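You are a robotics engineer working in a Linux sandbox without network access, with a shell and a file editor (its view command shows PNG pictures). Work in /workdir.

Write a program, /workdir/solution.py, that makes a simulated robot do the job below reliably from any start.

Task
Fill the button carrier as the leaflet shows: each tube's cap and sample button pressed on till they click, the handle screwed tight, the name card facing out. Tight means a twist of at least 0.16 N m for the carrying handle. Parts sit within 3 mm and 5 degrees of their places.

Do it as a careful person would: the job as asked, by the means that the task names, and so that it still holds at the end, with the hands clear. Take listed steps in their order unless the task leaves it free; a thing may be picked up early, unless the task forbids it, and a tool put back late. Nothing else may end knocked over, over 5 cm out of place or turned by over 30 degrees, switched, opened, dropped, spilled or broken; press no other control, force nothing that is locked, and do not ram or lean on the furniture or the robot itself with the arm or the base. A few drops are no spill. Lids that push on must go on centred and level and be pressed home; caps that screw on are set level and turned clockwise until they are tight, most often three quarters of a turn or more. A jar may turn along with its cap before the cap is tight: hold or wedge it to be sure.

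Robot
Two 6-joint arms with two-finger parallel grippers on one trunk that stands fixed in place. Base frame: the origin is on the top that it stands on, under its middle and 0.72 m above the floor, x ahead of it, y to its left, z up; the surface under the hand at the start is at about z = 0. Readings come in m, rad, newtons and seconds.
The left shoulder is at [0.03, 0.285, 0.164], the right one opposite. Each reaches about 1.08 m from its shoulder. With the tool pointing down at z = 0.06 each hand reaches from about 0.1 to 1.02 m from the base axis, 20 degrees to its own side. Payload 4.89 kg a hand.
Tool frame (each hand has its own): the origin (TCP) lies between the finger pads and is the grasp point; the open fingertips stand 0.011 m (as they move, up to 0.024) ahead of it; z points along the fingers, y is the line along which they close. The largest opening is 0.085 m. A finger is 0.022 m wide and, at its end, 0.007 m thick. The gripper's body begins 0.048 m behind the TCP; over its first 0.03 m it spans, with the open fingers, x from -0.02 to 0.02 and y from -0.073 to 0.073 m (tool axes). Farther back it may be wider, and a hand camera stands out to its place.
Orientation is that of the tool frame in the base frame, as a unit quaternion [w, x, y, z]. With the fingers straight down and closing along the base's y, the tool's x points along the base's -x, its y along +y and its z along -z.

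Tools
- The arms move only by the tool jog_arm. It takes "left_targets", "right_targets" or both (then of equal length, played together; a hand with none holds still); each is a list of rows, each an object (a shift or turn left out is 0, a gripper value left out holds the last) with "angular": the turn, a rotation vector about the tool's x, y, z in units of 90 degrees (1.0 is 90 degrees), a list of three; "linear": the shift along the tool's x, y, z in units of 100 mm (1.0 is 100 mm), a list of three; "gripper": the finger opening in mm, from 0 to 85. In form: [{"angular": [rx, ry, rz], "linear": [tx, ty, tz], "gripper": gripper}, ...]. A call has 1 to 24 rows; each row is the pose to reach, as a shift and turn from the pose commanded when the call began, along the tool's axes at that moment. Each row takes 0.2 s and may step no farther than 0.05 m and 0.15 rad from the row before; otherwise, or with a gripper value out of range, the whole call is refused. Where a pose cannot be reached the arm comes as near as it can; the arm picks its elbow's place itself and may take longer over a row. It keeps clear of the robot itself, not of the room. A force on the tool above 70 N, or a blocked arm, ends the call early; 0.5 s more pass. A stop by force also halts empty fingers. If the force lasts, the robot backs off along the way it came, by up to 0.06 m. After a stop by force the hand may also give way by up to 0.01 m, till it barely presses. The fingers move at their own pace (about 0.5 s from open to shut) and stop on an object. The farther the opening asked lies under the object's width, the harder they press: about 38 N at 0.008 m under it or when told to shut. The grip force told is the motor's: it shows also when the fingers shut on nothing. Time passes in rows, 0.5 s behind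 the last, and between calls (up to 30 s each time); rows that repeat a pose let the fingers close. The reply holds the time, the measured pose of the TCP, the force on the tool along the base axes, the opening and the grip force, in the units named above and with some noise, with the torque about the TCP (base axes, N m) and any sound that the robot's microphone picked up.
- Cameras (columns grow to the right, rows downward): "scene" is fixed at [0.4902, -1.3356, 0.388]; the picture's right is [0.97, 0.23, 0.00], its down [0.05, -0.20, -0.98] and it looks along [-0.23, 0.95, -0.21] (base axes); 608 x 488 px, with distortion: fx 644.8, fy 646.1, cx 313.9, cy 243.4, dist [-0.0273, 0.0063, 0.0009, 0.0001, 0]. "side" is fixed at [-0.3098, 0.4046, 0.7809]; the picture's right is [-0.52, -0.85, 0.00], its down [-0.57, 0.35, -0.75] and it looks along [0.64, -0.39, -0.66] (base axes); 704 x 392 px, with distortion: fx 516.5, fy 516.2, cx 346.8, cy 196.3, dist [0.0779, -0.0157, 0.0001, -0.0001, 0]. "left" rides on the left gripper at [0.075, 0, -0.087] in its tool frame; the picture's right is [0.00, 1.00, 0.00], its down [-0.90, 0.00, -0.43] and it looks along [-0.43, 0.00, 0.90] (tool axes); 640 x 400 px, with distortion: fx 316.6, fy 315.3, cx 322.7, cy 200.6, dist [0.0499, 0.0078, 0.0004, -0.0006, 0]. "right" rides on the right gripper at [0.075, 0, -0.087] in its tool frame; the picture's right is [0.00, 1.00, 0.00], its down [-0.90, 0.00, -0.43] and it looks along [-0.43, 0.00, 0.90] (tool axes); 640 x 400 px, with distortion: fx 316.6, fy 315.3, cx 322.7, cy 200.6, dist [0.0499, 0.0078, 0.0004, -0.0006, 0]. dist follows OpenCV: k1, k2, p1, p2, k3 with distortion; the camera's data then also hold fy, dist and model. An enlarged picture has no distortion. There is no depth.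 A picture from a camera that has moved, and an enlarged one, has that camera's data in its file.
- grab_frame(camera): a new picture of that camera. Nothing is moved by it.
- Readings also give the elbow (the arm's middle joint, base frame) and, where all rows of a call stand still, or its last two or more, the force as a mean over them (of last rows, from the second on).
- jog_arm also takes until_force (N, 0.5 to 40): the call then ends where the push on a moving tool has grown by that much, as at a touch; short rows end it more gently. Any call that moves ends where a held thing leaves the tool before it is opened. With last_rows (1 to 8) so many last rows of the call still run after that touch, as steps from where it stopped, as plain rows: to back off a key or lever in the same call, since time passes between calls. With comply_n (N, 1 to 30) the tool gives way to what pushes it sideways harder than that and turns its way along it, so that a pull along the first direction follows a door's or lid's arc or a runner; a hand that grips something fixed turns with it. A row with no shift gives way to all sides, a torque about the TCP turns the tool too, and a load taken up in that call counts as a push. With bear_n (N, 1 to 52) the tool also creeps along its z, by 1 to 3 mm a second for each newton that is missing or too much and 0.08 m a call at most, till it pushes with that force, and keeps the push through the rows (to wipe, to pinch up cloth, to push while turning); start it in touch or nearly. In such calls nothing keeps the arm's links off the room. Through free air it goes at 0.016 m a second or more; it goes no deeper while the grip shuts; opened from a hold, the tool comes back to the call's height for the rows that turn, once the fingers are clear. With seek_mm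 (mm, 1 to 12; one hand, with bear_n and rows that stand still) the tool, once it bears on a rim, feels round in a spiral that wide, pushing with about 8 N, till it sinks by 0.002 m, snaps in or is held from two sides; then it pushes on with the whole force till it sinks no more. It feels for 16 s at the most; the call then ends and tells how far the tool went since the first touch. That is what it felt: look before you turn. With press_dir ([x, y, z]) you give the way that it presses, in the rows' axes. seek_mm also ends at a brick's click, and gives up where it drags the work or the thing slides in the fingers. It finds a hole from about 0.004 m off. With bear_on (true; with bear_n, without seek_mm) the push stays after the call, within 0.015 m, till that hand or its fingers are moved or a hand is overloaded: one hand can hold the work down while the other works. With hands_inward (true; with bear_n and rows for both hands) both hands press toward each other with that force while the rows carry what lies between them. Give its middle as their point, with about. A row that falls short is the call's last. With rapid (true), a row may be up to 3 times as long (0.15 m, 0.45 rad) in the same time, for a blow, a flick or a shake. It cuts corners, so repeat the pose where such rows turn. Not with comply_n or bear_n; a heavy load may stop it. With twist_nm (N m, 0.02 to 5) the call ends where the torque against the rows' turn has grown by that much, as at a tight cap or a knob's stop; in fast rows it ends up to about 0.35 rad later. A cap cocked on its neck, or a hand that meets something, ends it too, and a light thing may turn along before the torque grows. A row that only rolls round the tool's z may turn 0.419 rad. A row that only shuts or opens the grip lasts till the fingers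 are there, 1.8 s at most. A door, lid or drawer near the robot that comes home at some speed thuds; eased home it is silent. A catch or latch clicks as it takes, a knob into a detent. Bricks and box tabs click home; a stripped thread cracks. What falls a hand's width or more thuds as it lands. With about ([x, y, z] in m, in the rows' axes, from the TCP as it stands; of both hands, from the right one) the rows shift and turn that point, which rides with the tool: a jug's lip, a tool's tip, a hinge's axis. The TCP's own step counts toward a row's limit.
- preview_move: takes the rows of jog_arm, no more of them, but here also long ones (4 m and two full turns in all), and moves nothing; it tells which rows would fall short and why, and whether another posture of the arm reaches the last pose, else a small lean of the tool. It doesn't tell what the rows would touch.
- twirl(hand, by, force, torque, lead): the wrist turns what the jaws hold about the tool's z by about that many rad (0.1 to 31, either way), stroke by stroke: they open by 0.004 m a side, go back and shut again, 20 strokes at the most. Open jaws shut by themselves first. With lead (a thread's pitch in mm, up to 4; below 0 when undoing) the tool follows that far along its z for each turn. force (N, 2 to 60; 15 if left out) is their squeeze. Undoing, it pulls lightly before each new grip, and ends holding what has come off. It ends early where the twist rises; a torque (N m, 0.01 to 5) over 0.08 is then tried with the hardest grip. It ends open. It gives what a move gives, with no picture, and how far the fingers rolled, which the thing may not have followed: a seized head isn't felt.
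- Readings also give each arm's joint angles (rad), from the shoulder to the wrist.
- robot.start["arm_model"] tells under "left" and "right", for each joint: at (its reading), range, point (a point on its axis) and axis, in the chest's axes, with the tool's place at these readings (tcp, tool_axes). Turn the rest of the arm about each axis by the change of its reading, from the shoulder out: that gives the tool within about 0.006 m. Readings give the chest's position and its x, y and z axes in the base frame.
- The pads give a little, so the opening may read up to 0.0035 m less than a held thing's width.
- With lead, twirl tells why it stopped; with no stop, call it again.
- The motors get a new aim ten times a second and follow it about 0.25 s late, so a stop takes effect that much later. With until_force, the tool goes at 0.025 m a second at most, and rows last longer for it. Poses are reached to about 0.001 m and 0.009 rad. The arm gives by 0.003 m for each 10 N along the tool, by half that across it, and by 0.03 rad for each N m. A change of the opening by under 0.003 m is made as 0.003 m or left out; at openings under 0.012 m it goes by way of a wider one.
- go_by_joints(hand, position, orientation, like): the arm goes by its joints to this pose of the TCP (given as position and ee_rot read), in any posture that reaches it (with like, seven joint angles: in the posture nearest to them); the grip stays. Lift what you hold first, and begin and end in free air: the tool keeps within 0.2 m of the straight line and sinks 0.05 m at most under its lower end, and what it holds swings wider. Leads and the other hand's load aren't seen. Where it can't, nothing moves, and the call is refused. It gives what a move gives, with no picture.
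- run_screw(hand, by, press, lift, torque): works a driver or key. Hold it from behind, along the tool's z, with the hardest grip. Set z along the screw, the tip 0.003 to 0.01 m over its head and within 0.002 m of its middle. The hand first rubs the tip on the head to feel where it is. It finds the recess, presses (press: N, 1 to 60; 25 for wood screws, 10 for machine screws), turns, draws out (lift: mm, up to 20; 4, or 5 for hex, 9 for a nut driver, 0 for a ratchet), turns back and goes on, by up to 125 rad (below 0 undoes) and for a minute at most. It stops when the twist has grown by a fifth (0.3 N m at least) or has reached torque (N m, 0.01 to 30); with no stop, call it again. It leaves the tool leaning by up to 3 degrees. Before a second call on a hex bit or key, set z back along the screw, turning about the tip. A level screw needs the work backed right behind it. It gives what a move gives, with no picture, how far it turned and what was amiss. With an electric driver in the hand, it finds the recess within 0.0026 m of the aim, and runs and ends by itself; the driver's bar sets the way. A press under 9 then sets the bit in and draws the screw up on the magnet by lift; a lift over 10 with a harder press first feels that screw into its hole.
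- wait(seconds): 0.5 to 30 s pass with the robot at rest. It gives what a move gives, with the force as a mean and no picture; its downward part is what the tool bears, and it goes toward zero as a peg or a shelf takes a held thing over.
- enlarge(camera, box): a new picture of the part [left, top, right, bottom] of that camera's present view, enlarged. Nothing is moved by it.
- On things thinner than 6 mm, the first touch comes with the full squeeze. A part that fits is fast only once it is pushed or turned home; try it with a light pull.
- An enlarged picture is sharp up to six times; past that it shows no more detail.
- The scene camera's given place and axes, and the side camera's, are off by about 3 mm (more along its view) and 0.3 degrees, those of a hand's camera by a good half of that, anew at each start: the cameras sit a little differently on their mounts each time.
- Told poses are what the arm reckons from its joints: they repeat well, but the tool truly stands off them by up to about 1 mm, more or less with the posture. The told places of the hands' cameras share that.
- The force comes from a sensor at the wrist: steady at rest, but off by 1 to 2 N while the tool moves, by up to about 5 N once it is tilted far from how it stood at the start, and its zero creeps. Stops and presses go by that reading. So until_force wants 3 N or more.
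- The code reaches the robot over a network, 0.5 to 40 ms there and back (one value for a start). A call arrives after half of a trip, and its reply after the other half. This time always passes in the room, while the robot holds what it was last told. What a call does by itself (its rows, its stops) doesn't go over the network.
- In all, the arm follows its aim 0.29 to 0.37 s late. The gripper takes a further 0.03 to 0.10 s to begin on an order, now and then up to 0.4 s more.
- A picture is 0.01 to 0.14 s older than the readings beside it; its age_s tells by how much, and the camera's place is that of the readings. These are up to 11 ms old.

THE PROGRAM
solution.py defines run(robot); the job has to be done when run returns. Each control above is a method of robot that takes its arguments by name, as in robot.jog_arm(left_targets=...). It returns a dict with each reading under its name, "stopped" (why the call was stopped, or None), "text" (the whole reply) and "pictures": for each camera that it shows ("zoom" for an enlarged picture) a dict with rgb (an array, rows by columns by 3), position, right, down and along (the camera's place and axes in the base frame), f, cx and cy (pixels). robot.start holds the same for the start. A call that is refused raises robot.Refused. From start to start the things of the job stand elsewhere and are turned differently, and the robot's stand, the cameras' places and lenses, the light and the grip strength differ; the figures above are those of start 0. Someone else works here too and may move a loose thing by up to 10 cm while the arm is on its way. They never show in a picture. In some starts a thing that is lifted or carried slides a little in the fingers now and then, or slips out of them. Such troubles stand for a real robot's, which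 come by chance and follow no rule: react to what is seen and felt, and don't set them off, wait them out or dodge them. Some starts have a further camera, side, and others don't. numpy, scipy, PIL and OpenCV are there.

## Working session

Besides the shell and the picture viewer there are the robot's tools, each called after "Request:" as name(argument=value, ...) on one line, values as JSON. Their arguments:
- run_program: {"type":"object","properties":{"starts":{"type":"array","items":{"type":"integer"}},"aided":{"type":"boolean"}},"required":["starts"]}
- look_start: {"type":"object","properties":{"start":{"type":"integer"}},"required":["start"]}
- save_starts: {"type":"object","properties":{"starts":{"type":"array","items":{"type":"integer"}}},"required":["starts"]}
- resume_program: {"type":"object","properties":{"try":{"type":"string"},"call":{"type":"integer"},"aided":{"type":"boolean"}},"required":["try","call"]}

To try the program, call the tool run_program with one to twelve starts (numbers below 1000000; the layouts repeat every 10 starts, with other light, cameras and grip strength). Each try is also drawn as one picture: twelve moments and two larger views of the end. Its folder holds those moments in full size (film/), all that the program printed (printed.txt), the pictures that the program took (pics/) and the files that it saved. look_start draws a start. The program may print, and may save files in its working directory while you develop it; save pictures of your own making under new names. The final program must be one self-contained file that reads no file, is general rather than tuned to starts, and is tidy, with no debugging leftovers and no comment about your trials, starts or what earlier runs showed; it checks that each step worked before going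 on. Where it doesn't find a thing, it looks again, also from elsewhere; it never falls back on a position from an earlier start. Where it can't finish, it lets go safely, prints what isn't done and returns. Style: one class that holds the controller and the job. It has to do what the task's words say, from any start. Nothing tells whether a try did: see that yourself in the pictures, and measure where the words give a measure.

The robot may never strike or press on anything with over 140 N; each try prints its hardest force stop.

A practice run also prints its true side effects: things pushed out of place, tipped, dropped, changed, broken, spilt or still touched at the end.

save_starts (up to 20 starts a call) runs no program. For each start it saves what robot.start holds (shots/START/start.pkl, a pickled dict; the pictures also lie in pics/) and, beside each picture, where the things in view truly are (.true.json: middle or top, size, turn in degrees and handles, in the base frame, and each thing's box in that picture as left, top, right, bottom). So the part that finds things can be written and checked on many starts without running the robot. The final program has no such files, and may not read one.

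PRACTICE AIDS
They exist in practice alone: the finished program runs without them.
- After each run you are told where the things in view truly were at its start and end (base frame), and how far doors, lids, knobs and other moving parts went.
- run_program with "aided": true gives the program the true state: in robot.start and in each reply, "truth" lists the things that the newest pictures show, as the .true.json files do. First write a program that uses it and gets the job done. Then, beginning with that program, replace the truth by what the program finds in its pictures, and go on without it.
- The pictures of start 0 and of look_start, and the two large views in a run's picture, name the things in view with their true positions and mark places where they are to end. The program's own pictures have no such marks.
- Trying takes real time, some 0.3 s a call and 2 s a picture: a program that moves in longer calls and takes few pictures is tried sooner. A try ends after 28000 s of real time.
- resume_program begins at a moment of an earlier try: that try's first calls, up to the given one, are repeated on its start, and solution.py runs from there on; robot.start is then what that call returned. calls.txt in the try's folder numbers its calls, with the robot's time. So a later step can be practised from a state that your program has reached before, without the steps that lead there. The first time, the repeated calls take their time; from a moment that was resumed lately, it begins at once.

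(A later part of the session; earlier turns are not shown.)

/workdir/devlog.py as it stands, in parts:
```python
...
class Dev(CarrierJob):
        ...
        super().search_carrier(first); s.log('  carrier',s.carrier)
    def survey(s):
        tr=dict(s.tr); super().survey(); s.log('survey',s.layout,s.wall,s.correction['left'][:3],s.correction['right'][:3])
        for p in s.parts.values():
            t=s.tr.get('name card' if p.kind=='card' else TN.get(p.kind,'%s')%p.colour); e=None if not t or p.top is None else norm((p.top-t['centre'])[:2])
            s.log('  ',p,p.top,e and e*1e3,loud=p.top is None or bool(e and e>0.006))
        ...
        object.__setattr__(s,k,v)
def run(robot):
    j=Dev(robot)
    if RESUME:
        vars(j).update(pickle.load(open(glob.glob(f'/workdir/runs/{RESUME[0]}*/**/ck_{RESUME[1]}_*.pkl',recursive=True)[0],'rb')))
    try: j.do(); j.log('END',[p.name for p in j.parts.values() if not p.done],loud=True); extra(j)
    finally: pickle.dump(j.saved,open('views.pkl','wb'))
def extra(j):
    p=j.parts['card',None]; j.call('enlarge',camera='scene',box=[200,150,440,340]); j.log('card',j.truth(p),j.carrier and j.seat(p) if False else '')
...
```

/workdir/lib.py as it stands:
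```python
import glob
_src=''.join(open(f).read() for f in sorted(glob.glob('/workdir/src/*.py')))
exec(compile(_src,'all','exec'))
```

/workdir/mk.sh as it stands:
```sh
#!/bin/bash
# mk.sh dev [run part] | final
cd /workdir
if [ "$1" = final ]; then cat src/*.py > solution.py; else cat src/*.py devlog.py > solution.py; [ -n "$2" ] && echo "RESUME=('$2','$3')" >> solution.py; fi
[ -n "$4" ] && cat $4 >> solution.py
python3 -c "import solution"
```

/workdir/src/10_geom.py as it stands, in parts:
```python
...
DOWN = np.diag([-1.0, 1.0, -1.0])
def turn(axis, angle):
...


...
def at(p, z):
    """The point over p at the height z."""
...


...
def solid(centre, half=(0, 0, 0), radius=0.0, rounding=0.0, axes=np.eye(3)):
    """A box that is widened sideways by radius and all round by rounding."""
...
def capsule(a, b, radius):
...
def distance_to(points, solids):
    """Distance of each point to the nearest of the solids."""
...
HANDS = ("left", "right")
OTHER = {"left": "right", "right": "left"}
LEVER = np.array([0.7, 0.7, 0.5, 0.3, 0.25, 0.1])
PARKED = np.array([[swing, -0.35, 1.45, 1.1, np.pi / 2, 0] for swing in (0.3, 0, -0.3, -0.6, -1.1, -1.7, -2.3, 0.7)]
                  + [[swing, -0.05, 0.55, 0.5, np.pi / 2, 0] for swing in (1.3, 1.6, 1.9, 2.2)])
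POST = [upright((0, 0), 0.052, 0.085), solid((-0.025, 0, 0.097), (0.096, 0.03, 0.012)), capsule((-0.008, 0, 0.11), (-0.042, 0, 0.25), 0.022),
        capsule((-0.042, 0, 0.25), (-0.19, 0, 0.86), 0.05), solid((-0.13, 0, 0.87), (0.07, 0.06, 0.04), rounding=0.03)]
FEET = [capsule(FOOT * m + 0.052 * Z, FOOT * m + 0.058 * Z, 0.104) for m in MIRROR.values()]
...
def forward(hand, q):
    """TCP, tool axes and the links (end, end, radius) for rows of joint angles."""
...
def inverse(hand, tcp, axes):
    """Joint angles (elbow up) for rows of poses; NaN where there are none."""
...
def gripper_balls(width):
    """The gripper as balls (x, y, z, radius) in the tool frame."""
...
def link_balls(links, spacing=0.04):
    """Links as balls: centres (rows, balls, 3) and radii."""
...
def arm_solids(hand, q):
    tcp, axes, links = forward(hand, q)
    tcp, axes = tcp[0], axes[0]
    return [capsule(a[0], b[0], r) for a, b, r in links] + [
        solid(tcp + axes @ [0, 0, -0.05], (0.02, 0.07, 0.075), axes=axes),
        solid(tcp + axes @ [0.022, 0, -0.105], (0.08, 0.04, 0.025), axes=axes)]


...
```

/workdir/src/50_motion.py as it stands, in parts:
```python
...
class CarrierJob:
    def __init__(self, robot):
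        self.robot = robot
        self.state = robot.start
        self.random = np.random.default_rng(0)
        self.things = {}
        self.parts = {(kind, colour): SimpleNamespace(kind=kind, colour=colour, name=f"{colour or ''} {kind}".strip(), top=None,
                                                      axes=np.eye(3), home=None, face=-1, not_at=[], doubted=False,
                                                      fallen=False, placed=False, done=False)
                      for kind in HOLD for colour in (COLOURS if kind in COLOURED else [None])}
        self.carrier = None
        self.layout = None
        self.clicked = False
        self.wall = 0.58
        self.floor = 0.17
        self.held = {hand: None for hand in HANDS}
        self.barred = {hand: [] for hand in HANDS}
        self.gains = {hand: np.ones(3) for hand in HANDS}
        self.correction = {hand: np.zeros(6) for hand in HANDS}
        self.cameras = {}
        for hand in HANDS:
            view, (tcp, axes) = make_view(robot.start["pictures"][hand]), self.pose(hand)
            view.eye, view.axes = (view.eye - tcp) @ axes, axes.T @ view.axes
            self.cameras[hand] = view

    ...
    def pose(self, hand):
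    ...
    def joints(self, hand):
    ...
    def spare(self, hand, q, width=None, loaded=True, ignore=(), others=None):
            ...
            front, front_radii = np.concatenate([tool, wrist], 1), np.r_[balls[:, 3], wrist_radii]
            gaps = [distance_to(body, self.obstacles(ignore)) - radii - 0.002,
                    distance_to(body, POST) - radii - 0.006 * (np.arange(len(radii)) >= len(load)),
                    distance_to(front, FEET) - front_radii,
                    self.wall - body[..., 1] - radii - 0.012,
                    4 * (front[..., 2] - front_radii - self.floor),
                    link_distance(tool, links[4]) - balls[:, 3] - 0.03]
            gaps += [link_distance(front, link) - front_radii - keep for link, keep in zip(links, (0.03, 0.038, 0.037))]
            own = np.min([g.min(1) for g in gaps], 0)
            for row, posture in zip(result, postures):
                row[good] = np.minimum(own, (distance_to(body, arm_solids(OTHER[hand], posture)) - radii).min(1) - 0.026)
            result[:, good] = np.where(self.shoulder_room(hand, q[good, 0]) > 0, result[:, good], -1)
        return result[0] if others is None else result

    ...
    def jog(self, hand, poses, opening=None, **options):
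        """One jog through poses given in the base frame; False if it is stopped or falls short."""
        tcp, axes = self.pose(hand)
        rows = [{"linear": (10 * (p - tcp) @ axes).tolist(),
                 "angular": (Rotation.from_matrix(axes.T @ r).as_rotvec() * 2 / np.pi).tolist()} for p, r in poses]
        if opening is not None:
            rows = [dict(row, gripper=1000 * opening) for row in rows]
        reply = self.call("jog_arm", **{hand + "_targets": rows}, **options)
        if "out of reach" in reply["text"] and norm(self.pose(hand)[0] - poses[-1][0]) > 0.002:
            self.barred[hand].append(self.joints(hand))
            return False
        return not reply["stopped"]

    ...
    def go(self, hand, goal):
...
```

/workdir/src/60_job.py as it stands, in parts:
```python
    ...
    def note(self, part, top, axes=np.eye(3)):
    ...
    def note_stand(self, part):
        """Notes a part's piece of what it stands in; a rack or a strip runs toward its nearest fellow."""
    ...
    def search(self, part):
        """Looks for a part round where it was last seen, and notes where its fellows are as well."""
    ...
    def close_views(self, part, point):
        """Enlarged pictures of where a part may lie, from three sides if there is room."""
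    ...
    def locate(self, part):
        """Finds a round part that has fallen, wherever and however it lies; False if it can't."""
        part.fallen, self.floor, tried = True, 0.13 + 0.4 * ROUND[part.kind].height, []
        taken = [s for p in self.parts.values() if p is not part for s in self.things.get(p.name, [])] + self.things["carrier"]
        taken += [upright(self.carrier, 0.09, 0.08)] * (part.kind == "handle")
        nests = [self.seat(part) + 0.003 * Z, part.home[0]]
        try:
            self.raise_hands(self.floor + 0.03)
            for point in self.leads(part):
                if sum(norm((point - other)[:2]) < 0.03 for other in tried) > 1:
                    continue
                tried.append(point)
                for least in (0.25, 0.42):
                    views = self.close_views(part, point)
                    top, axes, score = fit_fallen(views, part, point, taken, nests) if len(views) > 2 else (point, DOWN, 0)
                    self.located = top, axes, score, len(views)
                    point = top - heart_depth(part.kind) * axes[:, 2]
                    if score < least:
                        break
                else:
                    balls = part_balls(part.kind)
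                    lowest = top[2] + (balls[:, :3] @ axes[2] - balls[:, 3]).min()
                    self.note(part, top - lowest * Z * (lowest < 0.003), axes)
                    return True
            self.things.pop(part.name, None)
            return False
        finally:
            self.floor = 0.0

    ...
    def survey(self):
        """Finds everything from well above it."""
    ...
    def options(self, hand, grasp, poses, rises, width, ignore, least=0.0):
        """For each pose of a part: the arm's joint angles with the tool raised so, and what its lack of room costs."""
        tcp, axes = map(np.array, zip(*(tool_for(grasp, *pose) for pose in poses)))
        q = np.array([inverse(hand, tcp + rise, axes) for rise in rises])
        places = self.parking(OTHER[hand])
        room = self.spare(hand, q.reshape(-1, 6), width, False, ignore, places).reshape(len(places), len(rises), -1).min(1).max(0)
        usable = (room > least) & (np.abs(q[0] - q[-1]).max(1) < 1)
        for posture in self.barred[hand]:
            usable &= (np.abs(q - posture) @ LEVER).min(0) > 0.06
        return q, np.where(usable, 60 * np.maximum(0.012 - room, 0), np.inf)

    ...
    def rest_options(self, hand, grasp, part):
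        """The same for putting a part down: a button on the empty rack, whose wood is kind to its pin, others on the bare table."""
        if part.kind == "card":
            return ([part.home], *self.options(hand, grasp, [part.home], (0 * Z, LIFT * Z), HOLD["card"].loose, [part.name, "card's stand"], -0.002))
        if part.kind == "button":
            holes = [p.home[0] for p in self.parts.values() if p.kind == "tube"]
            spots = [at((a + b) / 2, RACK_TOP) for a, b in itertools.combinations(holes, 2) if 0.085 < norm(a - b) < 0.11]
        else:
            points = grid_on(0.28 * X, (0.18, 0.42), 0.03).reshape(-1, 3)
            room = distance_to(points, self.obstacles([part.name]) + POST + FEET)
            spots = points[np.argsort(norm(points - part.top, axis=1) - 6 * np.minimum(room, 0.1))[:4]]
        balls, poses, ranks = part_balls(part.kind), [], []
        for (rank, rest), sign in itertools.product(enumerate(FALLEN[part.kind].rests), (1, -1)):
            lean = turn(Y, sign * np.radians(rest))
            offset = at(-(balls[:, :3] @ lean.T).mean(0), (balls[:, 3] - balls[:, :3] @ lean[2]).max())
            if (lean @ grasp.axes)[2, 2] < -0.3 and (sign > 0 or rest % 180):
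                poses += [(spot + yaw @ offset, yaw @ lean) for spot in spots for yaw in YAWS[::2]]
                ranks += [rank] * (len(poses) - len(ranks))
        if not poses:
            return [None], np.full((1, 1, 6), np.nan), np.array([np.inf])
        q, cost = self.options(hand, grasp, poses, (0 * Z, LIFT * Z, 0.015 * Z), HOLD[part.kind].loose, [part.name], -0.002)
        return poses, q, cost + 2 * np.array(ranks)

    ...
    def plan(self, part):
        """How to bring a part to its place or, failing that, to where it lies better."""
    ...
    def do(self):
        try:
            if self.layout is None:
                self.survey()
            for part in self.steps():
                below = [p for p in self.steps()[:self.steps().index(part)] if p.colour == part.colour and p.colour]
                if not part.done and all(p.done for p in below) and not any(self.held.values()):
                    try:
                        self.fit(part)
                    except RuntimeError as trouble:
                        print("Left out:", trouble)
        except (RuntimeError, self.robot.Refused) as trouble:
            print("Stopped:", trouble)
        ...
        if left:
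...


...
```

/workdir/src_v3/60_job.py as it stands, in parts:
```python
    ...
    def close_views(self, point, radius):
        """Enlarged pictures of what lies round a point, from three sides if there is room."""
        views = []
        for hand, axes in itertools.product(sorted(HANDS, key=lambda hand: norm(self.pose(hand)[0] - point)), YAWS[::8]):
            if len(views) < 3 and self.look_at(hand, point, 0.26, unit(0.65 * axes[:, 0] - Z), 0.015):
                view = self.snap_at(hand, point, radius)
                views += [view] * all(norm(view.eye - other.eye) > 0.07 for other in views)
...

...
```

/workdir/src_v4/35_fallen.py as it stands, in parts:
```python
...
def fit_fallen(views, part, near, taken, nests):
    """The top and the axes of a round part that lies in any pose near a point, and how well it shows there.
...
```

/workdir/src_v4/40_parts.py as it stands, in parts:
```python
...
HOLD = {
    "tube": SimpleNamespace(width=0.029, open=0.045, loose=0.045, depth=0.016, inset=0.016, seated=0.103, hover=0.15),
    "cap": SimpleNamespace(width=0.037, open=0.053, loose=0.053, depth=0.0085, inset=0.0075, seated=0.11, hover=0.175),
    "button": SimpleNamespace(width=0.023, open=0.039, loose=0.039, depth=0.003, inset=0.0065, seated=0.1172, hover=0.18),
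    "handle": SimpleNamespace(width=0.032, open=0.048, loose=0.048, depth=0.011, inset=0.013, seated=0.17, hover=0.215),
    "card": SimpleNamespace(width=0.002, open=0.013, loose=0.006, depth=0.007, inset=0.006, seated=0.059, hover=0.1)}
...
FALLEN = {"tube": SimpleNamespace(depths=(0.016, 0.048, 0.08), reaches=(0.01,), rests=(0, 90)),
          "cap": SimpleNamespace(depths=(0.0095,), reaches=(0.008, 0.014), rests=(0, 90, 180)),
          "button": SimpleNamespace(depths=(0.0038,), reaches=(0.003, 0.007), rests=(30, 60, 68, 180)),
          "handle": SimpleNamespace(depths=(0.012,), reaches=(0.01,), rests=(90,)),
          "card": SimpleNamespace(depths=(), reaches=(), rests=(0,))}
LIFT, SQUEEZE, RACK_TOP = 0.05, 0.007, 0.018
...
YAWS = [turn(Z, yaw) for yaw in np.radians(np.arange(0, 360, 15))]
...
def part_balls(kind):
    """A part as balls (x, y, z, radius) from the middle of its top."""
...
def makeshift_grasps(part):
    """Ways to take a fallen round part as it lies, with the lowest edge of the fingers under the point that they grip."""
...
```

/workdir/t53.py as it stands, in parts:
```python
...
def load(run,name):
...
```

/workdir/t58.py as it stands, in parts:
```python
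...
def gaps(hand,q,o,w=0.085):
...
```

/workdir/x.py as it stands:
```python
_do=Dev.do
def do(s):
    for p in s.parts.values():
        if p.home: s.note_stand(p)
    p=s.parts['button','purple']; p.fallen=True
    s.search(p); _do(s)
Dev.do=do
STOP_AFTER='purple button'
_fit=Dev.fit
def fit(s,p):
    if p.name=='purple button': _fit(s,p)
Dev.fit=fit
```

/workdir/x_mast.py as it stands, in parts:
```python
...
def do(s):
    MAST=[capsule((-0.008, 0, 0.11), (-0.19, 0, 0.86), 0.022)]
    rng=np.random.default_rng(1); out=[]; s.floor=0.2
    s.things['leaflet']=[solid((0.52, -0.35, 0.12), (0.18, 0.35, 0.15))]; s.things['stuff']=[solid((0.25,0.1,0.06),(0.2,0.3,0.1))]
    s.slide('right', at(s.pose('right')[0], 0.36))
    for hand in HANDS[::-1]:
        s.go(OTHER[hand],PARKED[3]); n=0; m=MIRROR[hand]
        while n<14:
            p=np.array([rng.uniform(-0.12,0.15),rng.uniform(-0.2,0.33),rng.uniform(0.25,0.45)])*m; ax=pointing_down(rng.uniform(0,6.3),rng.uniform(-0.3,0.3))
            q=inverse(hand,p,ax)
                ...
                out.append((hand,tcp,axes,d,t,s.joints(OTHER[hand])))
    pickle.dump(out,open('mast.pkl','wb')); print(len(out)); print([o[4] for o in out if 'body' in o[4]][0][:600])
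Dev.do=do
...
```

```bash
cd /workdir; grep -n "while " src/*.py; python3 - <<'EOF'
s=open('devlog.py').read()
s=s.replace("def run(robot):\n    j=Dev(robot)","def run(robot):\n    import threading\n    guard=threading.Timer(LIMIT,lambda:os._exit(3)); guard.daemon=True; guard.start()\n    try: run_(robot)\n    finally: guard.cancel()\ndef run_(robot):\n    j=Dev(robot)")
s+="\nLIMIT=1200\n"
open('devlog.py','w').write(s)
s=open('x_mast.py').read()
s=s.replace("s.floor=0.2","s.floor=0.15").replace("solid((0.25,0.1,0.06),(0.2,0.3,0.1))","solid((0.3,0.1,0.06),(0.15,0.25,0.06))")
s=s.replace("        while n<14:\n","        print(hand,s.joints(OTHER[hand]))\n        for _ in range(400):\n            if n==10: break\n")
s=s.replace("s.go(OTHER[hand],PARKED[3])","s.go(hand,PARKED[2]); s.go(OTHER[hand],PARKED[3])")
s=s.replace("; print([o[4] for o in out if 'body' in o[4]][0][:600])","; print([o[4][:500] for o in out if 'body' in o[4]][:1])")
s+="\nLIMIT=400\n"
open('x_mast.py','w').write(s)
EOF
cat >> t58.py <<'EOF'
print(); gaps('right',(1.58,0.38,1.11,1.57,1.49,-0.78),(-0.13,0.07,1.68,1.75,1.57,-0.13))
EOF
python3 t58.py | tail -n 9; ./mk.sh dev "" "" x_mast.py; grep -n "while\|LIMIT" x_mast.py devlog.py
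```

```text
src/10_geom.py:200:    while way[-1] != first:
src/30_find.py:55:    while score.max() > 0.55 and len(found) < 12:
src/40_parts.py:7:# fingertips reach past that point, the height of its top in the carrier, and that height while its place is looked at.
src/50_motion.py:128:            while path[0] != 0:
src/60_job.py:561:        while len(twists) < 12 and (len(twists) < 2 or min(twists[-2:]) < 1.3 * TIGHT):
tcp [[-100.  246.  358.]] other [[588. 354. 276.]]
post tool [323. 296. 221. 115. 326.]
   link 5 [468. 448. 298.  42. 176.]
   link 6 [468. 444. 294.  28. 173.]
other tool [192. 169.  79. 132. 186. 485. 470. 579. 589. 515.]
   link 4 [404. 346.  75.  57. 208. 410. 396. 503. 533. 469.]
   link 5 [403. 344.  68.  49. 204. 390. 376. 482. 512. 449.]
feet tool [595. 240.]
   link 2 [ 18. 676.]
x_mast.py:27:LIMIT=400
devlog.py:99:    guard=threading.Timer(LIMIT,lambda:os._exit(3)); guard.daemon=True; guard.start()
devlog.py:113:LIMIT=1200
```

Request:
run_program(starts=[54], aided=true)

```text
start 54: the program ran to its end; ended at 150 s after 257 calls; force stops 0; side effects: none; picture: runs/039_start54/film.png
truly, at the start (base frame, m): pink button tube middle [0.31, 0.264, 0.053], turned -101.0 degrees; yellow button tube middle [0.366, 0.184, 0.053], turned -101.0 degrees; teal button tube middle [0.297, 0.197, 0.053], turned -101.0 degrees; blue button tube middle [0.392, 0.317, 0.053], turned -101.0 degrees; purple button tube middle [0.323, 0.331, 0.053], turned -101.0 degrees; orange button tube middle [0.379, 0.25, 0.053], turned -101.0 degrees; name card middle [-0.025, 0.281, 0.033], turned -93.0 degrees; pink cap middle [0.167, -0.208, 0.01], turned -175.0 degrees; pink sample button middle [0.263, -0.166, 0.018],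 turned 175.0 degrees; yellow cap middle [0.055, -0.281, 0.01], turned 166.0 degrees; yellow sample button middle [0.255, -0.266, 0.018], turned 175.0 degrees; teal cap middle [0.162, -0.099, 0.01], turned 170.0 degrees; teal sample button middle [0.267, -0.116, 0.018], turned 175.0 degrees; blue cap middle [0.067, -0.205, 0.01], turned -179.0 degrees; blue sample button middle [0.251, -0.316, 0.018], turned 175.0 degrees; purple cap middle [0.141, -0.301, 0.01], turned -158.0 degrees
truly, at the end (base frame, m): pink button tube middle [0.31, 0.264, 0.053], turned -101.0 degrees; yellow button tube middle [0.366, 0.184, 0.053], turned -101.0 degrees; teal button tube middle [0.297, 0.197, 0.053], turned -101.0 degrees; blue button tube middle [0.392, 0.317, 0.053], turned -101.0 degrees; purple button tube middle [0.323, 0.331, 0.053], turned -101.0 degrees; orange button tube middle [0.379, 0.25, 0.053], turned -101.0 degrees; name card middle [-0.025, 0.281, 0.033], turned -93.0 degrees; pink cap middle [0.167, -0.208, 0.01], turned -175.0 degrees; pink sample button middle [0.263, -0.166, 0.018], turned 175.0 degrees; yellow cap middle [0.055, -0.281, 0.01], turned 166.0 degrees; yellow sample button middle [0.255, -0.266, 0.018], turned 175.0 degrees; teal cap middle [0.162, -0.099, 0.01], turned 170.0 degrees; teal sample button middle [0.267, -0.116, 0.018], turned 175.0 degrees; blue cap middle [0.067, -0.205, 0.01], turned -179.0 degrees; blue sample button middle [0.251, -0.316, 0.018], turned 175.0 degrees; purple cap middle [0.141, -0.301, 0.01], turned -158.0 degrees
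right [-0.155  0.209  1.482  1.691  1.571 -0.157]
left [-0.597 -0.353  1.449  1.103  1.576  0.005]
220
["right hand would fall short: row 22, 23, 24 (row 22: the arm would meet the robot's body; short by 0.007 m and 0.0 rad; no clear posture reaches the last pose from here; it does with the tool turned by [-0.07, 0.244, -0.035] rad about the base axes)"]
[149|37] END [pink tube purple tube blue tube teal tube yellow tube orange tube pink cap purple cap blue cap t
```

```bash
cd /workdir; cat > t61.py <<'EOF'
from lib import *
import pickle,re
np.set_printoptions(precision=0,suppress=True,linewidth=190)
D=pickle.load(open('runs/039_start54/mast.pkl','rb')); MAST=[capsule((-0.008, 0, 0.11), (-0.19, 0, 0.86), 0.022)]
rows=[]; ok=[]
def G(hand,p,ax,S):
    q=inverse(hand,p,ax)
    if not np.isfinite(q).all(): return None
    tcp,axes,links=forward(hand,q); b=gripper_balls(0.085); tool=tcp[:,None]+b[:,:3]@axes.transpose(0,2,1)
    g=[(distance_to(tool,S)-b[:,3]).min()]
    for i in range(3,8):
        c,r=link_balls(links[i:i+1],0.01); g.append((distance_to(c,S)-r).min())
    return np.array(g)*1e3
for hand,tcp,ax,d,t,o in D:
    m=re.search(r'\(row (\d+): ([^;]*);',t); k=int(m.group(1)) if m else 25
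    for i in range(1,k):
        g=G(hand,tcp+0.006*i*d,ax,MAST)
        if g is not None: ok.append(g)
    if m and 'body' in m.group(2):
        a,b=G(hand,tcp+0.006*(k-1)*d,ax,MAST),G(hand,tcp+0.006*k*d,ax,MAST)
        if a is not None and b is not None: rows.append((hand[0],int(b.argmin()),a.min(),b.min(),tcp+0.006*k*d))
    if m and 'other' in m.group(2):
        S=arm_solids(OTHER[hand],o); print('other',G(hand,tcp+0.006*(k-1)*d,ax,S),G(hand,tcp+0.006*k*d,ax,S))
print('least gap passed (tool, links 3..7)',np.min(ok,0))
for part in range(6): print(part,' '.join('%s%.0f/%.0f'%(r[0],r[2],r[3]) for r in rows if r[1]==part))
EOF
python3 t61.py | tail -n 16
```

```text
other [-10. 436. 217. 126.  62.  54.] [-16. 431. 213. 121.  58.  48.]
other [ 45. 472. 197. 125.  46.  36.] [ 42. 469. 191. 120.  41.  31.]
other [ 26. 441. 205. 112.  52.  43.] [ 20. 436. 200. 107.  48.  39.]
other [ 55. 454. 201. 136.  55.  50.] [ 54. 451. 198. 134.  52.  47.]
other [  3. 487. 184. 128.  33.  31.] [  1. 484. 178. 124.  28.  26.]
other [-11. 467. 195. 118.  34.  33.] [-17. 461. 190. 113.  29.  27.]
other [ 14. 471. 186. 135.  44.  37.] [ 14. 468. 182. 134.  43.  35.]
other [102. 497. 181. 127.  38.  29.] [ 98. 494. 175. 123.  33.  24.]
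other [ 91. 464. 202. 114.  45.  37.] [ 86. 459. 197. 109.  40.  32.]
least gap passed (tool, links 3..7) [-12.  35.   1.  -3.  -4.  -4.]
0 r7/1 r5/-0 r4/-1 r1/-4 r-4/-8 r-6/-11 r3/3 r-8/-11 r-5/-7 r8/4 r5/-0 r-8/-12 r4/-1 r8/4 r2/-1 r5/-0 r-6/-11 l-2/-8 l-2/-7 l0/-4 l2/-2 l3/-2 l5/0 l3/-2 l5/0 l0/-4 l4/-1 l-3/-9 l3/-1 l-1/-5 l5/-0 l5/-0 l4/-1 l6/3 l7/4 l-3/-5 l6/0 l4/0 l4/-2 l4/0 l6/0 l4/-1 l-1/-5 l-2/-4 l4/1
1 
2 r3/-1
3 
4 r-1/-6 r-3/-6 r9/5 r-2/-6 r1/-4 r-1/-3 r-3/-7
5 r-0/-4 r-1/-6 r-4/-10 r-4/-9 l5/2 l-1/-6 l-6/-8
```

```bash
cd /workdir; cat >> t61.py <<'EOF'
print('----')
ok=[]
def H(hand,p,ax,S):
    g=[G(hand,p,ax,[s]) for s in S[1:6]]
    return None if g[0] is None else np.array(g)
for hand,tcp,ax,d,t,o in D:
    m=re.search(r'\(row (\d+): ([^;]*);',t); k=int(m.group(1)) if m else 25; S=arm_solids(OTHER[hand],o)
    g=H(hand,tcp+0.006*(k-1)*d,ax,S)
    if g is not None: ok.append(g)
    if m and 'other' in m.group(2):
        b=H(hand,tcp+0.006*k*d,ax,S); print(hand,'tool',b[:,0],'arm',b[:,1:].min(1),b[:,1:].argmin(1)+3,'z',round((tcp+0.006*k*d)[2],2))
print(np.min(ok,0))
EOF
python3 t61.py | sed -n '/----/,$p'
```

```text
----
right tool [135.  -2. 107. 206. 380.] arm [207.  48.  30. 182. 388.] [7 7 7 7 5] z 0.32
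right tool [107.   4. 103. 195. 408.] arm [193.  34.  29. 160. 383.] [7 7 7 7 5] z 0.32
right tool [183.  37.  52. 189. 400.] arm [277.  46.  28. 174. 391.] [7 7 7 7 5] z 0.4
right tool [187.  -5.  36. 104. 417.] arm [290.  33.  32. 118. 380.] [7 7 7 7 5] z 0.42Traceback (most recent call last):
  File "/workdir/t61.py", line 36, in <module>
    b=H(hand,tcp+0.006*k*d,ax,S); print(hand,'tool',b[:,0],'arm',b[:,1:].min(1),b[:,1:].argmin(1)+3,'z',round((tcp+0.006*k*d)[2],2))
                                                    ~^^^^^
TypeError: 'NoneType' object is not subscriptable
```

```bash
cd /workdir; sed -i "s/b=H(hand,tcp+0.006\*k\*d,ax,S); print/b=H(hand,tcp+0.006*k*d,ax,S); b is None or print/" t61.py; python3 t61.py | sed -n '/----/,$p' | cut -c1-110 | awk 'NR>5' | tail -n 22
```

```text
left tool [153.  34.  84. 208. 415.] arm [235.  49.  30. 188. 363.] [7 7 7 7 7] z 0.3
left tool [222.  27.  46. 171. 409.] arm [302.  47.  28. 185. 329.] [7 7 7 7 7] z 0.38
left tool [190.  48.  60. 153. 452.] arm [286.  35.  20. 151. 396.] [7 7 7 7 7] z 0.33
left tool [166.  34.  60. 189. 412.] arm [262.  51.  33. 191. 351.] [7 7 7 7 7] z 0.33
left tool [157.  44.  91. 218. 449.] arm [251.  39.  21. 171. 383.] [7 7 7 7 7] z 0.3
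left tool [131.  41.  99. 226. 411.] arm [229.  45.  25. 186. 337.] [7 7 7 7 7] z 0.3
left tool [126.  59. 142. 253. 489.] arm [207.  50.  37. 180. 410.] [7 7 7 7 7] z 0.24
left tool [123.  27. 120. 183. 474.] arm [208.  44.  29. 171. 407.] [7 7 7 7 7] z 0.25
left tool [ 86. -16. 131. 217. 417.] arm [171.  48.  52. 208. 348.] [7 7 7 7 7] z 0.25
left tool [153.  42. 137. 233. 469.] arm [212.  46.  31. 186. 375.] [7 7 7 7 7] z 0.26
left tool [135.  20. 142. 241. 439.] arm [191.  50.  39. 195. 339.] [7 7 7 7 7] z 0.26
left tool [132.  54. 177. 268. 503.] arm [175.  47.  51. 193. 401.] [7 7 7 7 7] z 0.21
left tool [146.   1.  86. 172. 433.] arm [232.  45.  26. 179. 384.] [7 7 7 7 7] z 0.29
left tool [127. -17.  92. 185. 406.] arm [214.  44.  27. 187. 353.] [7 7 7 7 7] z 0.29
left tool [120.  14. 132. 203. 468.] arm [196.  47.  35. 179. 406.] [7 7 7 7 7] z 0.24
left tool [238.  98. 126. 250. 486.] arm [267.  43.  24. 176. 386.] [7 7 7 7 7] z 0.3
left tool [209.  86. 128. 264. 446.] arm [241.  52.  32. 193. 339.] [7 7 7 7 7] z 0.3
[[ 43. 355. 174. 165. 210. 130.]
 [-11. 314.  55.  39.  40.  38.]
 [ 38. 334.  67.  50.  24.  22.]
 [107. 472. 171. 152. 125. 122.]
 [301. 636. 368. 344. 249. 243.]]
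```

```bash
cd /workdir; python3 - <<'EOF'
p='src/10_geom.py'; s=open(p).read()
s=s.replace("capsule((-0.008, 0, 0.11), (-0.042, 0, 0.25), 0.022),\n        capsule((-0.042, 0, 0.25), (-0.19, 0, 0.86), 0.05), solid((-0.13, 0, 0.87), (0.07, 0.06, 0.04), rounding=0.03)]",
"capsule((-0.008, 0, 0.11), (-0.19, 0, 0.86), 0.024),\n        capsule((-0.132, 0, 0.62), (-0.19, 0, 0.86), 0.055), solid((-0.13, 0, 0.87), (0.07, 0.06, 0.04), rounding=0.03)]")
s=s.replace("    return [capsule(a[0], b[0], r) for a, b, r in links] + [","    return [capsule(a[0], b[0], r + bulge) for (a, b, r), bulge in zip(links, (0, 0, 0.018, 0.005, 0, 0, 0, 0))] + [")
open(p,'w').write(s)
p='src/50_motion.py'; s=open(p).read()
s=s.replace('''            own = np.min([g.min(1) for g in gaps], 0)
            for row, posture in zip(result, postures):
                row[good] = np.minimum(own, (distance_to(body, arm_solids(OTHER[hand], posture)) - radii).min(1) - 0.026)''','''            gaps += [np.abs(q[good] - posture) @ LEVER[:, None] - 0.05 for posture in self.barred[hand]]
            own, keep = np.min([g.min(1) for g in gaps], 0), np.where(np.arange(len(radii)) < len(balls), 0.016, 0.026)
            for row, posture in zip(result, postures):
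                row[good] = np.minimum(own, (distance_to(body, arm_solids(OTHER[hand], posture)) - radii - keep).min(1))''')
s=s.replace('''            self.barred[hand].append(self.joints(hand))
            return False''','''            nearest = np.argmin([norm(p - self.pose(hand)[0]) for p, _ in poses])
            self.barred[hand] += [q for q in inverse(hand, *poses[min(nearest + 2, len(poses) - 1)]) if np.isfinite(q).all()]
            return False''')
open(p,'w').write(s)
p='src/60_job.py'; s=open(p).read()
s=s.replace('''        for posture in self.barred[hand]:
            usable &= (np.abs(q - posture) @ LEVER).min(0) > 0.06
''','')
s=s.replace('''        self.clicked = False
        for attempt in range(5):''','''        self.clicked, self.barred = False, {hand: [] for hand in HANDS}
        for attempt in range(5):''')
open(p,'w').write(s)
EOF
sed -i '/^POST\[3\]/d; /^run(.old.)/d' t59.py; python3 t59.py; grep -n "barred" src/*.py | cut -c1-140
```

```text
new [-25. 281.  58.] -1 -3.0000000000000004
left +34/-1/+0:inf,0.7 +34/+1/+0:inf,0.7 +33/-1/+3:inf,0.7 +35/-1/-3:inf,0.7 +35/+1/+3:inf,0.7 +33/+1/-3:inf,0.7 +31/-1/+6:inf,0.7 +37/-1/-6:inf,0.7 +37/+1/+6:inf,0.7 +31/+1/-6:inf,0.7 +30/-1/+9:inf,0.8 +30/+1/-9:inf,0.8
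right +34/-1/+0:0.5,0.7 -34/-1/+0:0.0,inf +34/+1/+0:inf,0.7 +33/-1/+3:0.8,0.7 -35/-1/+3:0.0,inf +35/-1/-3:0.3,0.7 -33/-1/-3:0.0,inf +35/+1/+3:inf,0.7 +33/+1/-3:inf,0.7 +31/-1/+6:inf,0.7 -37/-1/+6:0.0,inf +37/-1/-6:0.1,0.7 -31/-1/-6:0.0,inf +37/+1/+6:inf,0.7 +31/+1/-6:inf,0.7 +30/-1/+9:inf,0.8 -30/-1/-9:0.0,inf +30/+1/-9:inf,0.8 -28/-1/-12:0.0,inf
src/50_motion.py:21:        self.barred = {hand: [] for hand in HANDS}
src/50_motion.py:91:            gaps += [np.abs(q[good] - posture) @ LEVER[:, None] - 0.05 for posture in self.barred[hand]]
src/50_motion.py:184:            self.barred[hand] += [q for q in inverse(hand, *poses[min(nearest + 2, len(poses) - 1)]) if np.isfinite(q).
src/60_job.py:319:                self.barred[hand].append(plan.postures[-1])
src/60_job.py:345:            self.barred[hand].append(plan.postures[1])
src/60_job.py:608:        self.clicked, self.barred = False, {hand: [] for hand in HANDS}
```

```bash
cd /workdir; python3 - <<'EOF'
p='src/60_job.py'; s=open(p).read()
s=s.replace('''            if self.layout is None:
                self.survey()
''','''            self.survey()
''')
open(p,'w').write(s)
s=open('devlog.py').read()
s=s.replace("    def survey(s):\n","    def survey(s):\n        if s.layout: return\n")
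open('devlog.py','w').write(s)
EOF
cat > mk.sh <<'EOF'
#!/bin/bash
# mk.sh dev [run part] [extra.py] | final
cd /workdir
if [ "$1" = final ]; then cat src/*.py | grep -v '^ *[a-z_]*\.last = \|^ *self\.located = ' > solution.py; else cat src/*.py devlog.py > solution.py; [ -n "$2" ] && echo "RESUME=('$2','$3')" >> solution.py; fi
[ -n "$4" ] && cat $4 >> solution.py
python3 -c "import solution"
EOF
./mk.sh dev 032_start54 card
```

```text
(no output)
```

Request:
resume_program(try="032_start54", call=420, aided=true)

```text
start 54: the program ran to its end; ended at 1056 s after 36 calls; force stops 0; side effects: none; picture: runs/040_start54/film.png
truly, at the start (base frame, m): pink button tube middle [0.31, 0.264, 0.053], turned -101.0 degrees; yellow button tube middle [0.366, 0.184, 0.053], turned -101.0 degrees; teal button tube middle [0.297, 0.197, 0.053], turned -101.0 degrees; blue button tube middle [0.392, 0.317, 0.053], turned -101.0 degrees; purple button tube middle [0.323, 0.331, 0.053], turned -101.0 degrees; orange button tube middle [0.379, 0.25, 0.053], turned -101.0 degrees; name card middle [-0.025, 0.281, 0.033], turned -93.0 degrees; pink cap middle [0.167, -0.208, 0.01], turned -175.0 degrees; pink sample button middle [0.263, -0.166, 0.018], turned 175.0 degrees; yellow cap middle [0.055, -0.281, 0.01], turned 166.0 degrees; yellow sample button middle [0.255, -0.266, 0.018], turned 175.0 degrees; teal cap middle [0.162, -0.099, 0.01], turned 170.0 degrees; teal sample button middle [0.267, -0.116, 0.018], turned 175.0 degrees; blue cap middle [0.067, -0.205, 0.01], turned -179.0 degrees; blue sample button middle [0.251, -0.316, 0.018], turned 175.0 degrees; purple cap middle [0.141, -0.301, 0.01], turned -158.0 degrees
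truly, at the end (base frame, m): pink button tube middle [0.202, 0.144, 0.056], turned -131.0 degrees; yellow button tube middle [0.202, 0.076, 0.056], turned -130.0 degrees; teal button tube middle [0.202, 0.007, 0.056], turned -130.0 degrees; blue button tube middle [0.118, 0.143, 0.056], turned -162.0 degrees; purple button tube middle [0.118, 0.075, 0.056], turned -176.0 degrees; orange button tube middle [0.118, 0.007, 0.056], turned -161.0 degrees; name card middle [0.077, 0.075, 0.034], turned -90.0 degrees; pink cap middle [0.202, 0.144, 0.101], turned -144.0 degrees; pink sample button middle [0.202, 0.144, 0.111], turned -171.0 degrees; yellow cap middle [0.202, 0.076, 0.101], turned -105.0 degrees; yellow sample button middle [0.202, 0.076, 0.111], turned -171.0 degrees; teal cap middle [0.202, 0.007, 0.101], turned -175.0 degrees; teal sample button middle [0.202, 0.007, 0.111], turned 173.0 degrees; blue cap middle [0.118, 0.143, 0.101], turned -149.0 degrees; blue sample button middle [0.118, 0.143, 0.111], turned -171.0 degrees; purple cap middle [0.118, 0.075, 0.101], turned -143.0 degrees
[1056|453] END []
```

```bash
cd /workdir; grep -v fingers $(ls -d runs/*_start54 | tail -1)/log.txt | cut -c1-170 | head -24
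```

```text
[973|420] FIT card
[973|420]   search card (-25.5 273.0 58.0) False
[990|426]   card True (1.2 0.2 0.4) -1 0 0.9032 tip -0.5262 [truth-exp (-0.7 0.6 -0.4) tilt 0 yaw -93]
[990|426]   found (-24.3 280.7 58.4) tilt 1 [truth-exp (-0.7 0.6 -0.4) tilt 0 yaw -93]
[990|426]   plan right True cost 1.527 tilt -6 (-0.0 36.9 11.0) 1.2
[1009|432]   spot (0.0 0.0 0.0) [1] [truth-exp (-0.7 0.6 -0.4) tilt 0 yaw -93]
[1027|440]   seat (77.0 75.0 59.0) (0.4 0.5 0.0) [0.6935 3.944]
[1027|440]   hold 0.0019 34.4 moved (0.0 0.0 0.0) 0 [truth-exp (0.5 0.5 -0.8) tilt 0 yaw -90]
[1031|442]   lower 0.7568 (-0.1 -0.4 0.8) (-0.90 0.50 0.10) False
[1038|446]   lower 0.3721 (0.1 -0.7 0.4) (-0.20 -0.30 1.00) True
[1042|448]   search card (77.1 73.8 59.4) True
[1049|451]   card True (-0.1 -1.1 0.2) -1 0.1271 1 tip 0.3057 [truth-exp (0.1 0.9 -0.2) tilt 0 yaw -90]
[1049|451]   found (76.9 73.9 59.2) tilt 0 [truth-exp (0.1 0.9 -0.2) tilt 0 yaw -90]
[1056|453] END []
[1056|454] card {'name': 'name card', 'centre': [0.077, 0.075, 0.034], 'size': [0.084, 0.002, 0.05], 'yaw': -90.0, 'tilt': 0, 'foot_top_z': [0.009, 0.059]} 
```

```bash
cd /workdir; python3 - <<'EOF'
p='src/60_job.py'; s=open(p).read()
s=s.replace('''        balls, poses, ranks = part_balls(part.kind), [], []
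        for (rank, rest), sign in itertools.product(enumerate(FALLEN[part.kind].rests), (1, -1)):
            lean = turn(Y, sign * np.radians(rest))
            offset = at(-(balls[:, :3] @ lean.T).mean(0), (balls[:, 3] - balls[:, :3] @ lean[2]).max())
            if (lean @ grasp.axes)[2, 2] < -0.3 and (sign > 0 or rest % 180):
                poses += [(spot + yaw @ offset, yaw @ lean) for spot in spots for yaw in YAWS[::2]]
                ranks += [rank] * (len(poses) - len(ranks))
''','''        balls, fingers, poses, ranks = part_balls(part.kind), gripper_balls(HOLD[part.kind].width), [], []
        for (rank, rest), sign in itertools.product(enumerate(FALLEN[part.kind].rests), (1, -1)):
            lean = turn(Y, sign * np.radians(rest))
            height = (balls[:, 3] - balls[:, :3] @ lean[2]).max()
            # Where the fingers reach lower than the part, it is let go a little over the surface.
            gap = max((fingers[:, 3] - (grasp.tcp + fingers[:, :3] @ grasp.axes.T) @ lean[2]).max() + 0.001 - height, 0)
            if (lean @ grasp.axes)[2, 2] < -0.3 and (sign > 0 or rest % 180) and gap < 0.008:
                offset = at(-(balls[:, :3] @ lean.T).mean(0), height + gap)
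                poses += [(spot + yaw @ offset, yaw @ lean) for spot in spots for yaw in YAWS[::2]]
                ranks += [rank + 100 * gap] * (len(poses) - len(ranks))
''')
s=s.replace('''                for least in (0.25, 0.42):
                    views = self.close_views(part, point)
                    top, axes, score = fit_fallen(views, part, point, taken, nests) if len(views) > 2 else (point, DOWN, 0)''','''                views = []
                for least in (0.25, 0.42):
                    views = (self.close_views(part, point) + views)[:3]
                    top, axes, score = fit_fallen(views, part, point, taken, nests) if len(views) > 1 else (point, DOWN, 0)''')
open(p,'w').write(s)
EOF
cat > t62.py <<'EOF'
from t53 import *
j=load('031_start31','purple_button'); p=j.parts['button','purple']
for q in j.parts.values():
    if q.home: j.note_stand(q)
for top in ((0.276,-0.2206,0),(0.305,0.1876,0.018),(0.2,-0.2,0),(0.35,0.0,0)):
    j.note(p,np.array(top),turn(Y,np.pi)); t=time.time()
    pl=j.plan(p); poses,q,c=j.rest_options(pl.hand,pl.grasp,p); b=c.argmin()
    print(top,pl.hand,'cost %.1f'%pl.cost,'tilt %.0f'%np.degrees(np.arcsin((p.axes@pl.grasp.axes)[2,0])),pl.grasp.tcp*1e3,'rest tilt %.0f'%np.degrees(np.arccos(poses[b][1][2,2])),poses[b][0]*1e3,'%.2f'%c[b],'%.0fs'%(time.time()-t))
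EOF
timeout 500 python3 t62.py
```

```text
(0.276, -0.2206, 0) right cost 9.7 tilt 30 [ -2.49   0.   -27.11] rest tilt 180 [304.75 187.86  18.  ] 6.68 5s
(0.305, 0.1876, 0.018) left cost 9.4 tilt -0 [  0.     0.   -24.83] rest tilt 180 [304.75 187.86  18.2 ] 6.74 6s
(0.2, -0.2, 0) right cost 9.3 tilt 30 [ -2.49   0.   -27.11] rest tilt 180 [304.75 187.86  18.  ] 6.68 6s
(0.35, 0.0, 0) right cost 9.1 tilt 30 [ -2.49   0.   -27.11] rest tilt 180 [294.31 254.84  18.  ] 6.68 7s
```

```bash
cd /workdir; cat > t63.py <<'EOF'
from t60 import *
np.set_printoptions(precision=1,suppress=True,linewidth=190)
j=load('031_start31','purple_button'); p=j.parts['button','purple']
for q in j.parts.values():
    if q.home: j.note_stand(q)
j.note(p,np.array((0.305,0.1876,0.018)),turn(Y,np.pi)); balls=part_balls('button'); F=gripper_balls(0.023)
for g in makeshift_grasps(p):
    tilt=np.degrees(np.arcsin((p.axes@g.axes)[2,0]))
    if abs(tilt)<40 or g.axes[1,1]<0: continue
    out='tilt %.0f '%tilt+str(g.tcp*1e3)
    for hand in HANDS:
        _,c=j.options(hand,g,[(p.top,p.axes@a) for a in YAWS],np.linspace(0*Z,LIFT*Z,4),0.039,[p.name]); out+=' pick %.1f'%c.min()
    for rest in (60,68,75,90):
      for s in (1,-1):
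        lean=turn(Y,s*np.radians(rest)); h=(balls[:,3]-balls[:,:3]@lean[2]).max(); low=(F[:,3]-(g.tcp+F[:,:3]@g.axes.T)@lean[2]); 
        if (lean@g.axes)[2,2]<-0.2: out+=' | %d: tool %.0f gap %.1f'%(rest,np.degrees(np.arcsin((lean@g.axes)[2,0])),(low.max()+0.001-h)*1e3)
    print(out)
EOF
timeout 500 python3 t63.py
```

```text
tilt -45 [  9.2   0.  -21.6] pick inf pick inf | 60: tool 75 gap 28.2 | 68: tool 67 gap 10.5 | 75: tool 60 gap 6.5 | 90: tool 45 gap 4.2
tilt 45 [ -9.2   0.  -21.6] pick inf pick inf | 60: tool -75 gap 69.2 | 68: tool -67 gap 48.9 | 75: tool -60 gap 30.6 | 90: tool -45 gap 4.2
tilt -45 [  9.2   0.  -21.6] pick inf pick inf | 60: tool 75 gap 28.2 | 68: tool 67 gap 10.5 | 75: tool 60 gap 6.5 | 90: tool 45 gap 4.2
tilt 45 [ -9.2   0.  -21.6] pick inf pick inf | 60: tool -75 gap 69.2 | 68: tool -67 gap 48.9 | 75: tool -60 gap 30.6 | 90: tool -45 gap 4.2
tilt -60 [ 15.3   0.  -18.3] pick inf pick inf | 60: tool 60 gap 5.9 | 68: tool 52 gap 4.3 | 75: tool 45 gap 2.9 | 90: tool 30 gap -0.2
tilt 60 [-15.3   0.  -18.3] pick inf pick inf | 60: tool -60 gap 29.9 | 68: tool -52 gap 8.5 | 75: tool -45 gap 2.9 | 90: tool -30 gap -0.2
tilt -60 [ 15.3   0.  -18.3] pick inf pick inf | 60: tool 60 gap 5.9 | 68: tool 52 gap 4.3 | 75: tool 45 gap 2.9 | 90: tool 30 gap -0.2
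tilt 60 [-15.3   0.  -18.3] pick inf pick inf | 60: tool -60 gap 29.9 | 68: tool -52 gap 8.5 | 75: tool -45 gap 2.9 | 90: tool -30 gap -0.2
tilt -45 [  9.2   0.  -25.6] pick 0.7 pick 0.7 | 60: tool 75 gap 30.2 | 68: tool 67 gap 12.0 | 75: tool 60 gap 7.5 | 90: tool 45 gap 4.2
tilt 45 [ -9.2   0.  -25.6] pick 0.7 pick 0.7 | 60: tool -75 gap 71.2 | 68: tool -67 gap 50.4 | 75: tool -60 gap 31.6 | 90: tool -45 gap 4.2
tilt -45 [  9.2   0.  -25.6] pick 0.7 pick 0.7 | 60: tool 75 gap 30.2 | 68: tool 67 gap 12.0 | 75: tool 60 gap 7.5 | 90: tool 45 gap 4.2
tilt 45 [ -9.2   0.  -25.6] pick 0.7 pick 0.7 | 60: tool -75 gap 71.2 | 68: tool -67 gap 50.4 | 75: tool -60 gap 31.6 | 90: tool -45 gap 4.2
tilt -60 [ 15.3   0.  -22.3] pick inf pick inf | 60: tool 60 gap 7.9 | 68: tool 52 gap 5.8 | 75: tool 45 gap 3.9 | 90: tool 30 gap -0.2
tilt 60 [-15.3   0.  -22.3] pick 0.7 pick 0.7 | 60: tool -60 gap 31.9 | 68: tool -52 gap 10.0 | 75: tool -45 gap 3.9 | 90: tool -30 gap -0.2
tilt -60 [ 15.3   0.  -22.3] pick inf pick inf | 60: tool 60 gap 7.9 | 68: tool 52 gap 5.8 | 75: tool 45 gap 3.9 | 90: tool 30 gap -0.2
tilt 60 [-15.3   0.  -22.3] pick 0.7 pick 0.7 | 60: tool -60 gap 31.9 | 68: tool -52 gap 10.0 | 75: tool -45 gap 3.9 | 90: tool -30 gap -0.2
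```

```bash
cd /workdir; python3 - <<'EOF'
p='src/60_job.py'; s=open(p).read()
s=s.replace('''        balls, fingers, poses, ranks = part_balls(part.kind), gripper_balls(HOLD[part.kind].width), [], []
''','''        balls, fingers, poses, ranks = part_balls(part.kind), gripper_balls(HOLD[part.kind].width), [], []
        fingers = fingers[fingers[:, 2] > -0.01]
''')
open(p,'w').write(s)
p='src/40_parts.py'; s=open(p).read()
s=s.replace("rests=(30, 60, 68, 180)","rests=(30, 60, 70, 90, 180)")
open(p,'w').write(s)
EOF
timeout 500 python3 t62.py; ./mk.sh dev 031_start31 purple_button x.py; ls runs/031_start31/ck_purple_button*; grep -c . runs/030_start31/calls.txt
```

```text
(0.276, -0.2206, 0) left cost 11.0 tilt -45 [  9.22   0.   -25.57] rest tilt 90 [290.87 257.26  33.73] 7.57 6s
(0.305, 0.1876, 0.018) left cost 9.0 tilt 60 [-15.31   0.   -22.34] rest tilt 70 [295.77 258.41  35.31] 5.79 8s
(0.2, -0.2, 0) right cost 9.2 tilt 60 [-15.31   0.   -22.34] rest tilt 70 [291.32 256.57  35.31] 5.79 8s
(0.35, 0.0, 0) right cost 8.6 tilt 60 [-15.31   0.   -22.34] rest tilt 70 [291.32 256.57  35.31] 5.79 9s
runs/031_start31/ck_purple_button_594.pkl
815
```

```bash
cd /workdir; grep -n "^RESUME" runs/031_start31/solution.py; ./mk.sh dev 030_start31 purple_button x.py; ls runs/030_start31/ck_purple_button*; echo "LIMIT=1500" >> solution.py
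```

```text
1955:RESUME=None
1957:RESUME=('030_start31','purple_button')
runs/030_start31/ck_purple_button_574.pkl
```

Request:
resume_program(try="030_start31", call=574, aided=true)

```text
start 31: the program ran to its end; ended at 1745 s after 151 calls; force stops 0; side effects: none; picture: runs/041_start31/film.png
truly, at the start (base frame, m): pink button tube middle [0.266, 0.218, 0.053], turned -81.0 degrees; yellow button tube middle [0.346, 0.162, 0.053], turned -81.0 degrees; teal button tube middle [0.277, 0.15, 0.053], turned -81.0 degrees; blue button tube middle [0.324, 0.296, 0.053], turned -81.0 degrees; purple button tube middle [0.255, 0.285, 0.053], turned -81.0 degrees; orange button tube middle [0.335, 0.229, 0.053], turned -81.0 degrees; name card middle [0.04, 0.277, 0.033], turned -75.0 degrees; pink cap middle [0.216, -0.307, 0.01], turned 176.0 degrees; pink sample button middle [0.3, -0.306, 0.018], turned 176.0 degrees; yellow cap middle [0.075, -0.297, 0.01], turned -160.0 degrees; yellow sample button middle [0.293, -0.406, 0.018], turned 176.0 degrees; teal cap middle [0.219, -0.229, 0.01], turned -179.0 degrees; teal sample button middle [0.303, -0.256, 0.018], turned 176.0 degrees; blue cap middle [0.08, -0.195, 0.01], turned 154.0 degrees; blue sample button middle [0.29, -0.456, 0.018], turned 176.0 degrees; purple cap middle [0.21, -0.413, 0.01], turned 153.0 degrees
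truly, at the end (base frame, m): pink button tube middle [0.252, 0.043, 0.056], turned -111.0 degrees; yellow button tube middle [0.252, -0.025, 0.056], turned 155.0 degrees; teal button tube middle [0.252, -0.093, 0.056], turned -111.0 degrees; blue button tube middle [0.168, 0.043, 0.056], turned -140.0 degrees; purple button tube middle [0.168, -0.025, 0.056], turned -140.0 degrees; orange button tube middle [0.168, -0.093, 0.056], turned -63.0 degrees; name card middle [0.04, 0.277, 0.033], turned -75.0 degrees; pink cap middle [0.252, 0.043, 0.101], turned -154.0 degrees; pink sample button middle [0.252, 0.043, 0.111], turned -168.0 degrees; yellow cap middle [0.252, -0.025, 0.101], turned -26.0 degrees; yellow sample button middle [0.252, -0.025, 0.111], turned -170.0 degrees; teal cap middle [0.252, -0.093, 0.101], turned 146.0 degrees; teal sample button middle [0.252, -0.093, 0.111], turned 176.0 degrees; blue cap middle [0.168, 0.043, 0.101], turned 169.0 degrees; blue sample button middle [0.168, 0.043, 0.111], turned -111.0 degrees; purple cap middle [0.168, -0.025, 0.101], turned 154.0 degrees
Left out: enough
Not done: orange button, handle, card
[1745|722] END [orange button handle card]
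```

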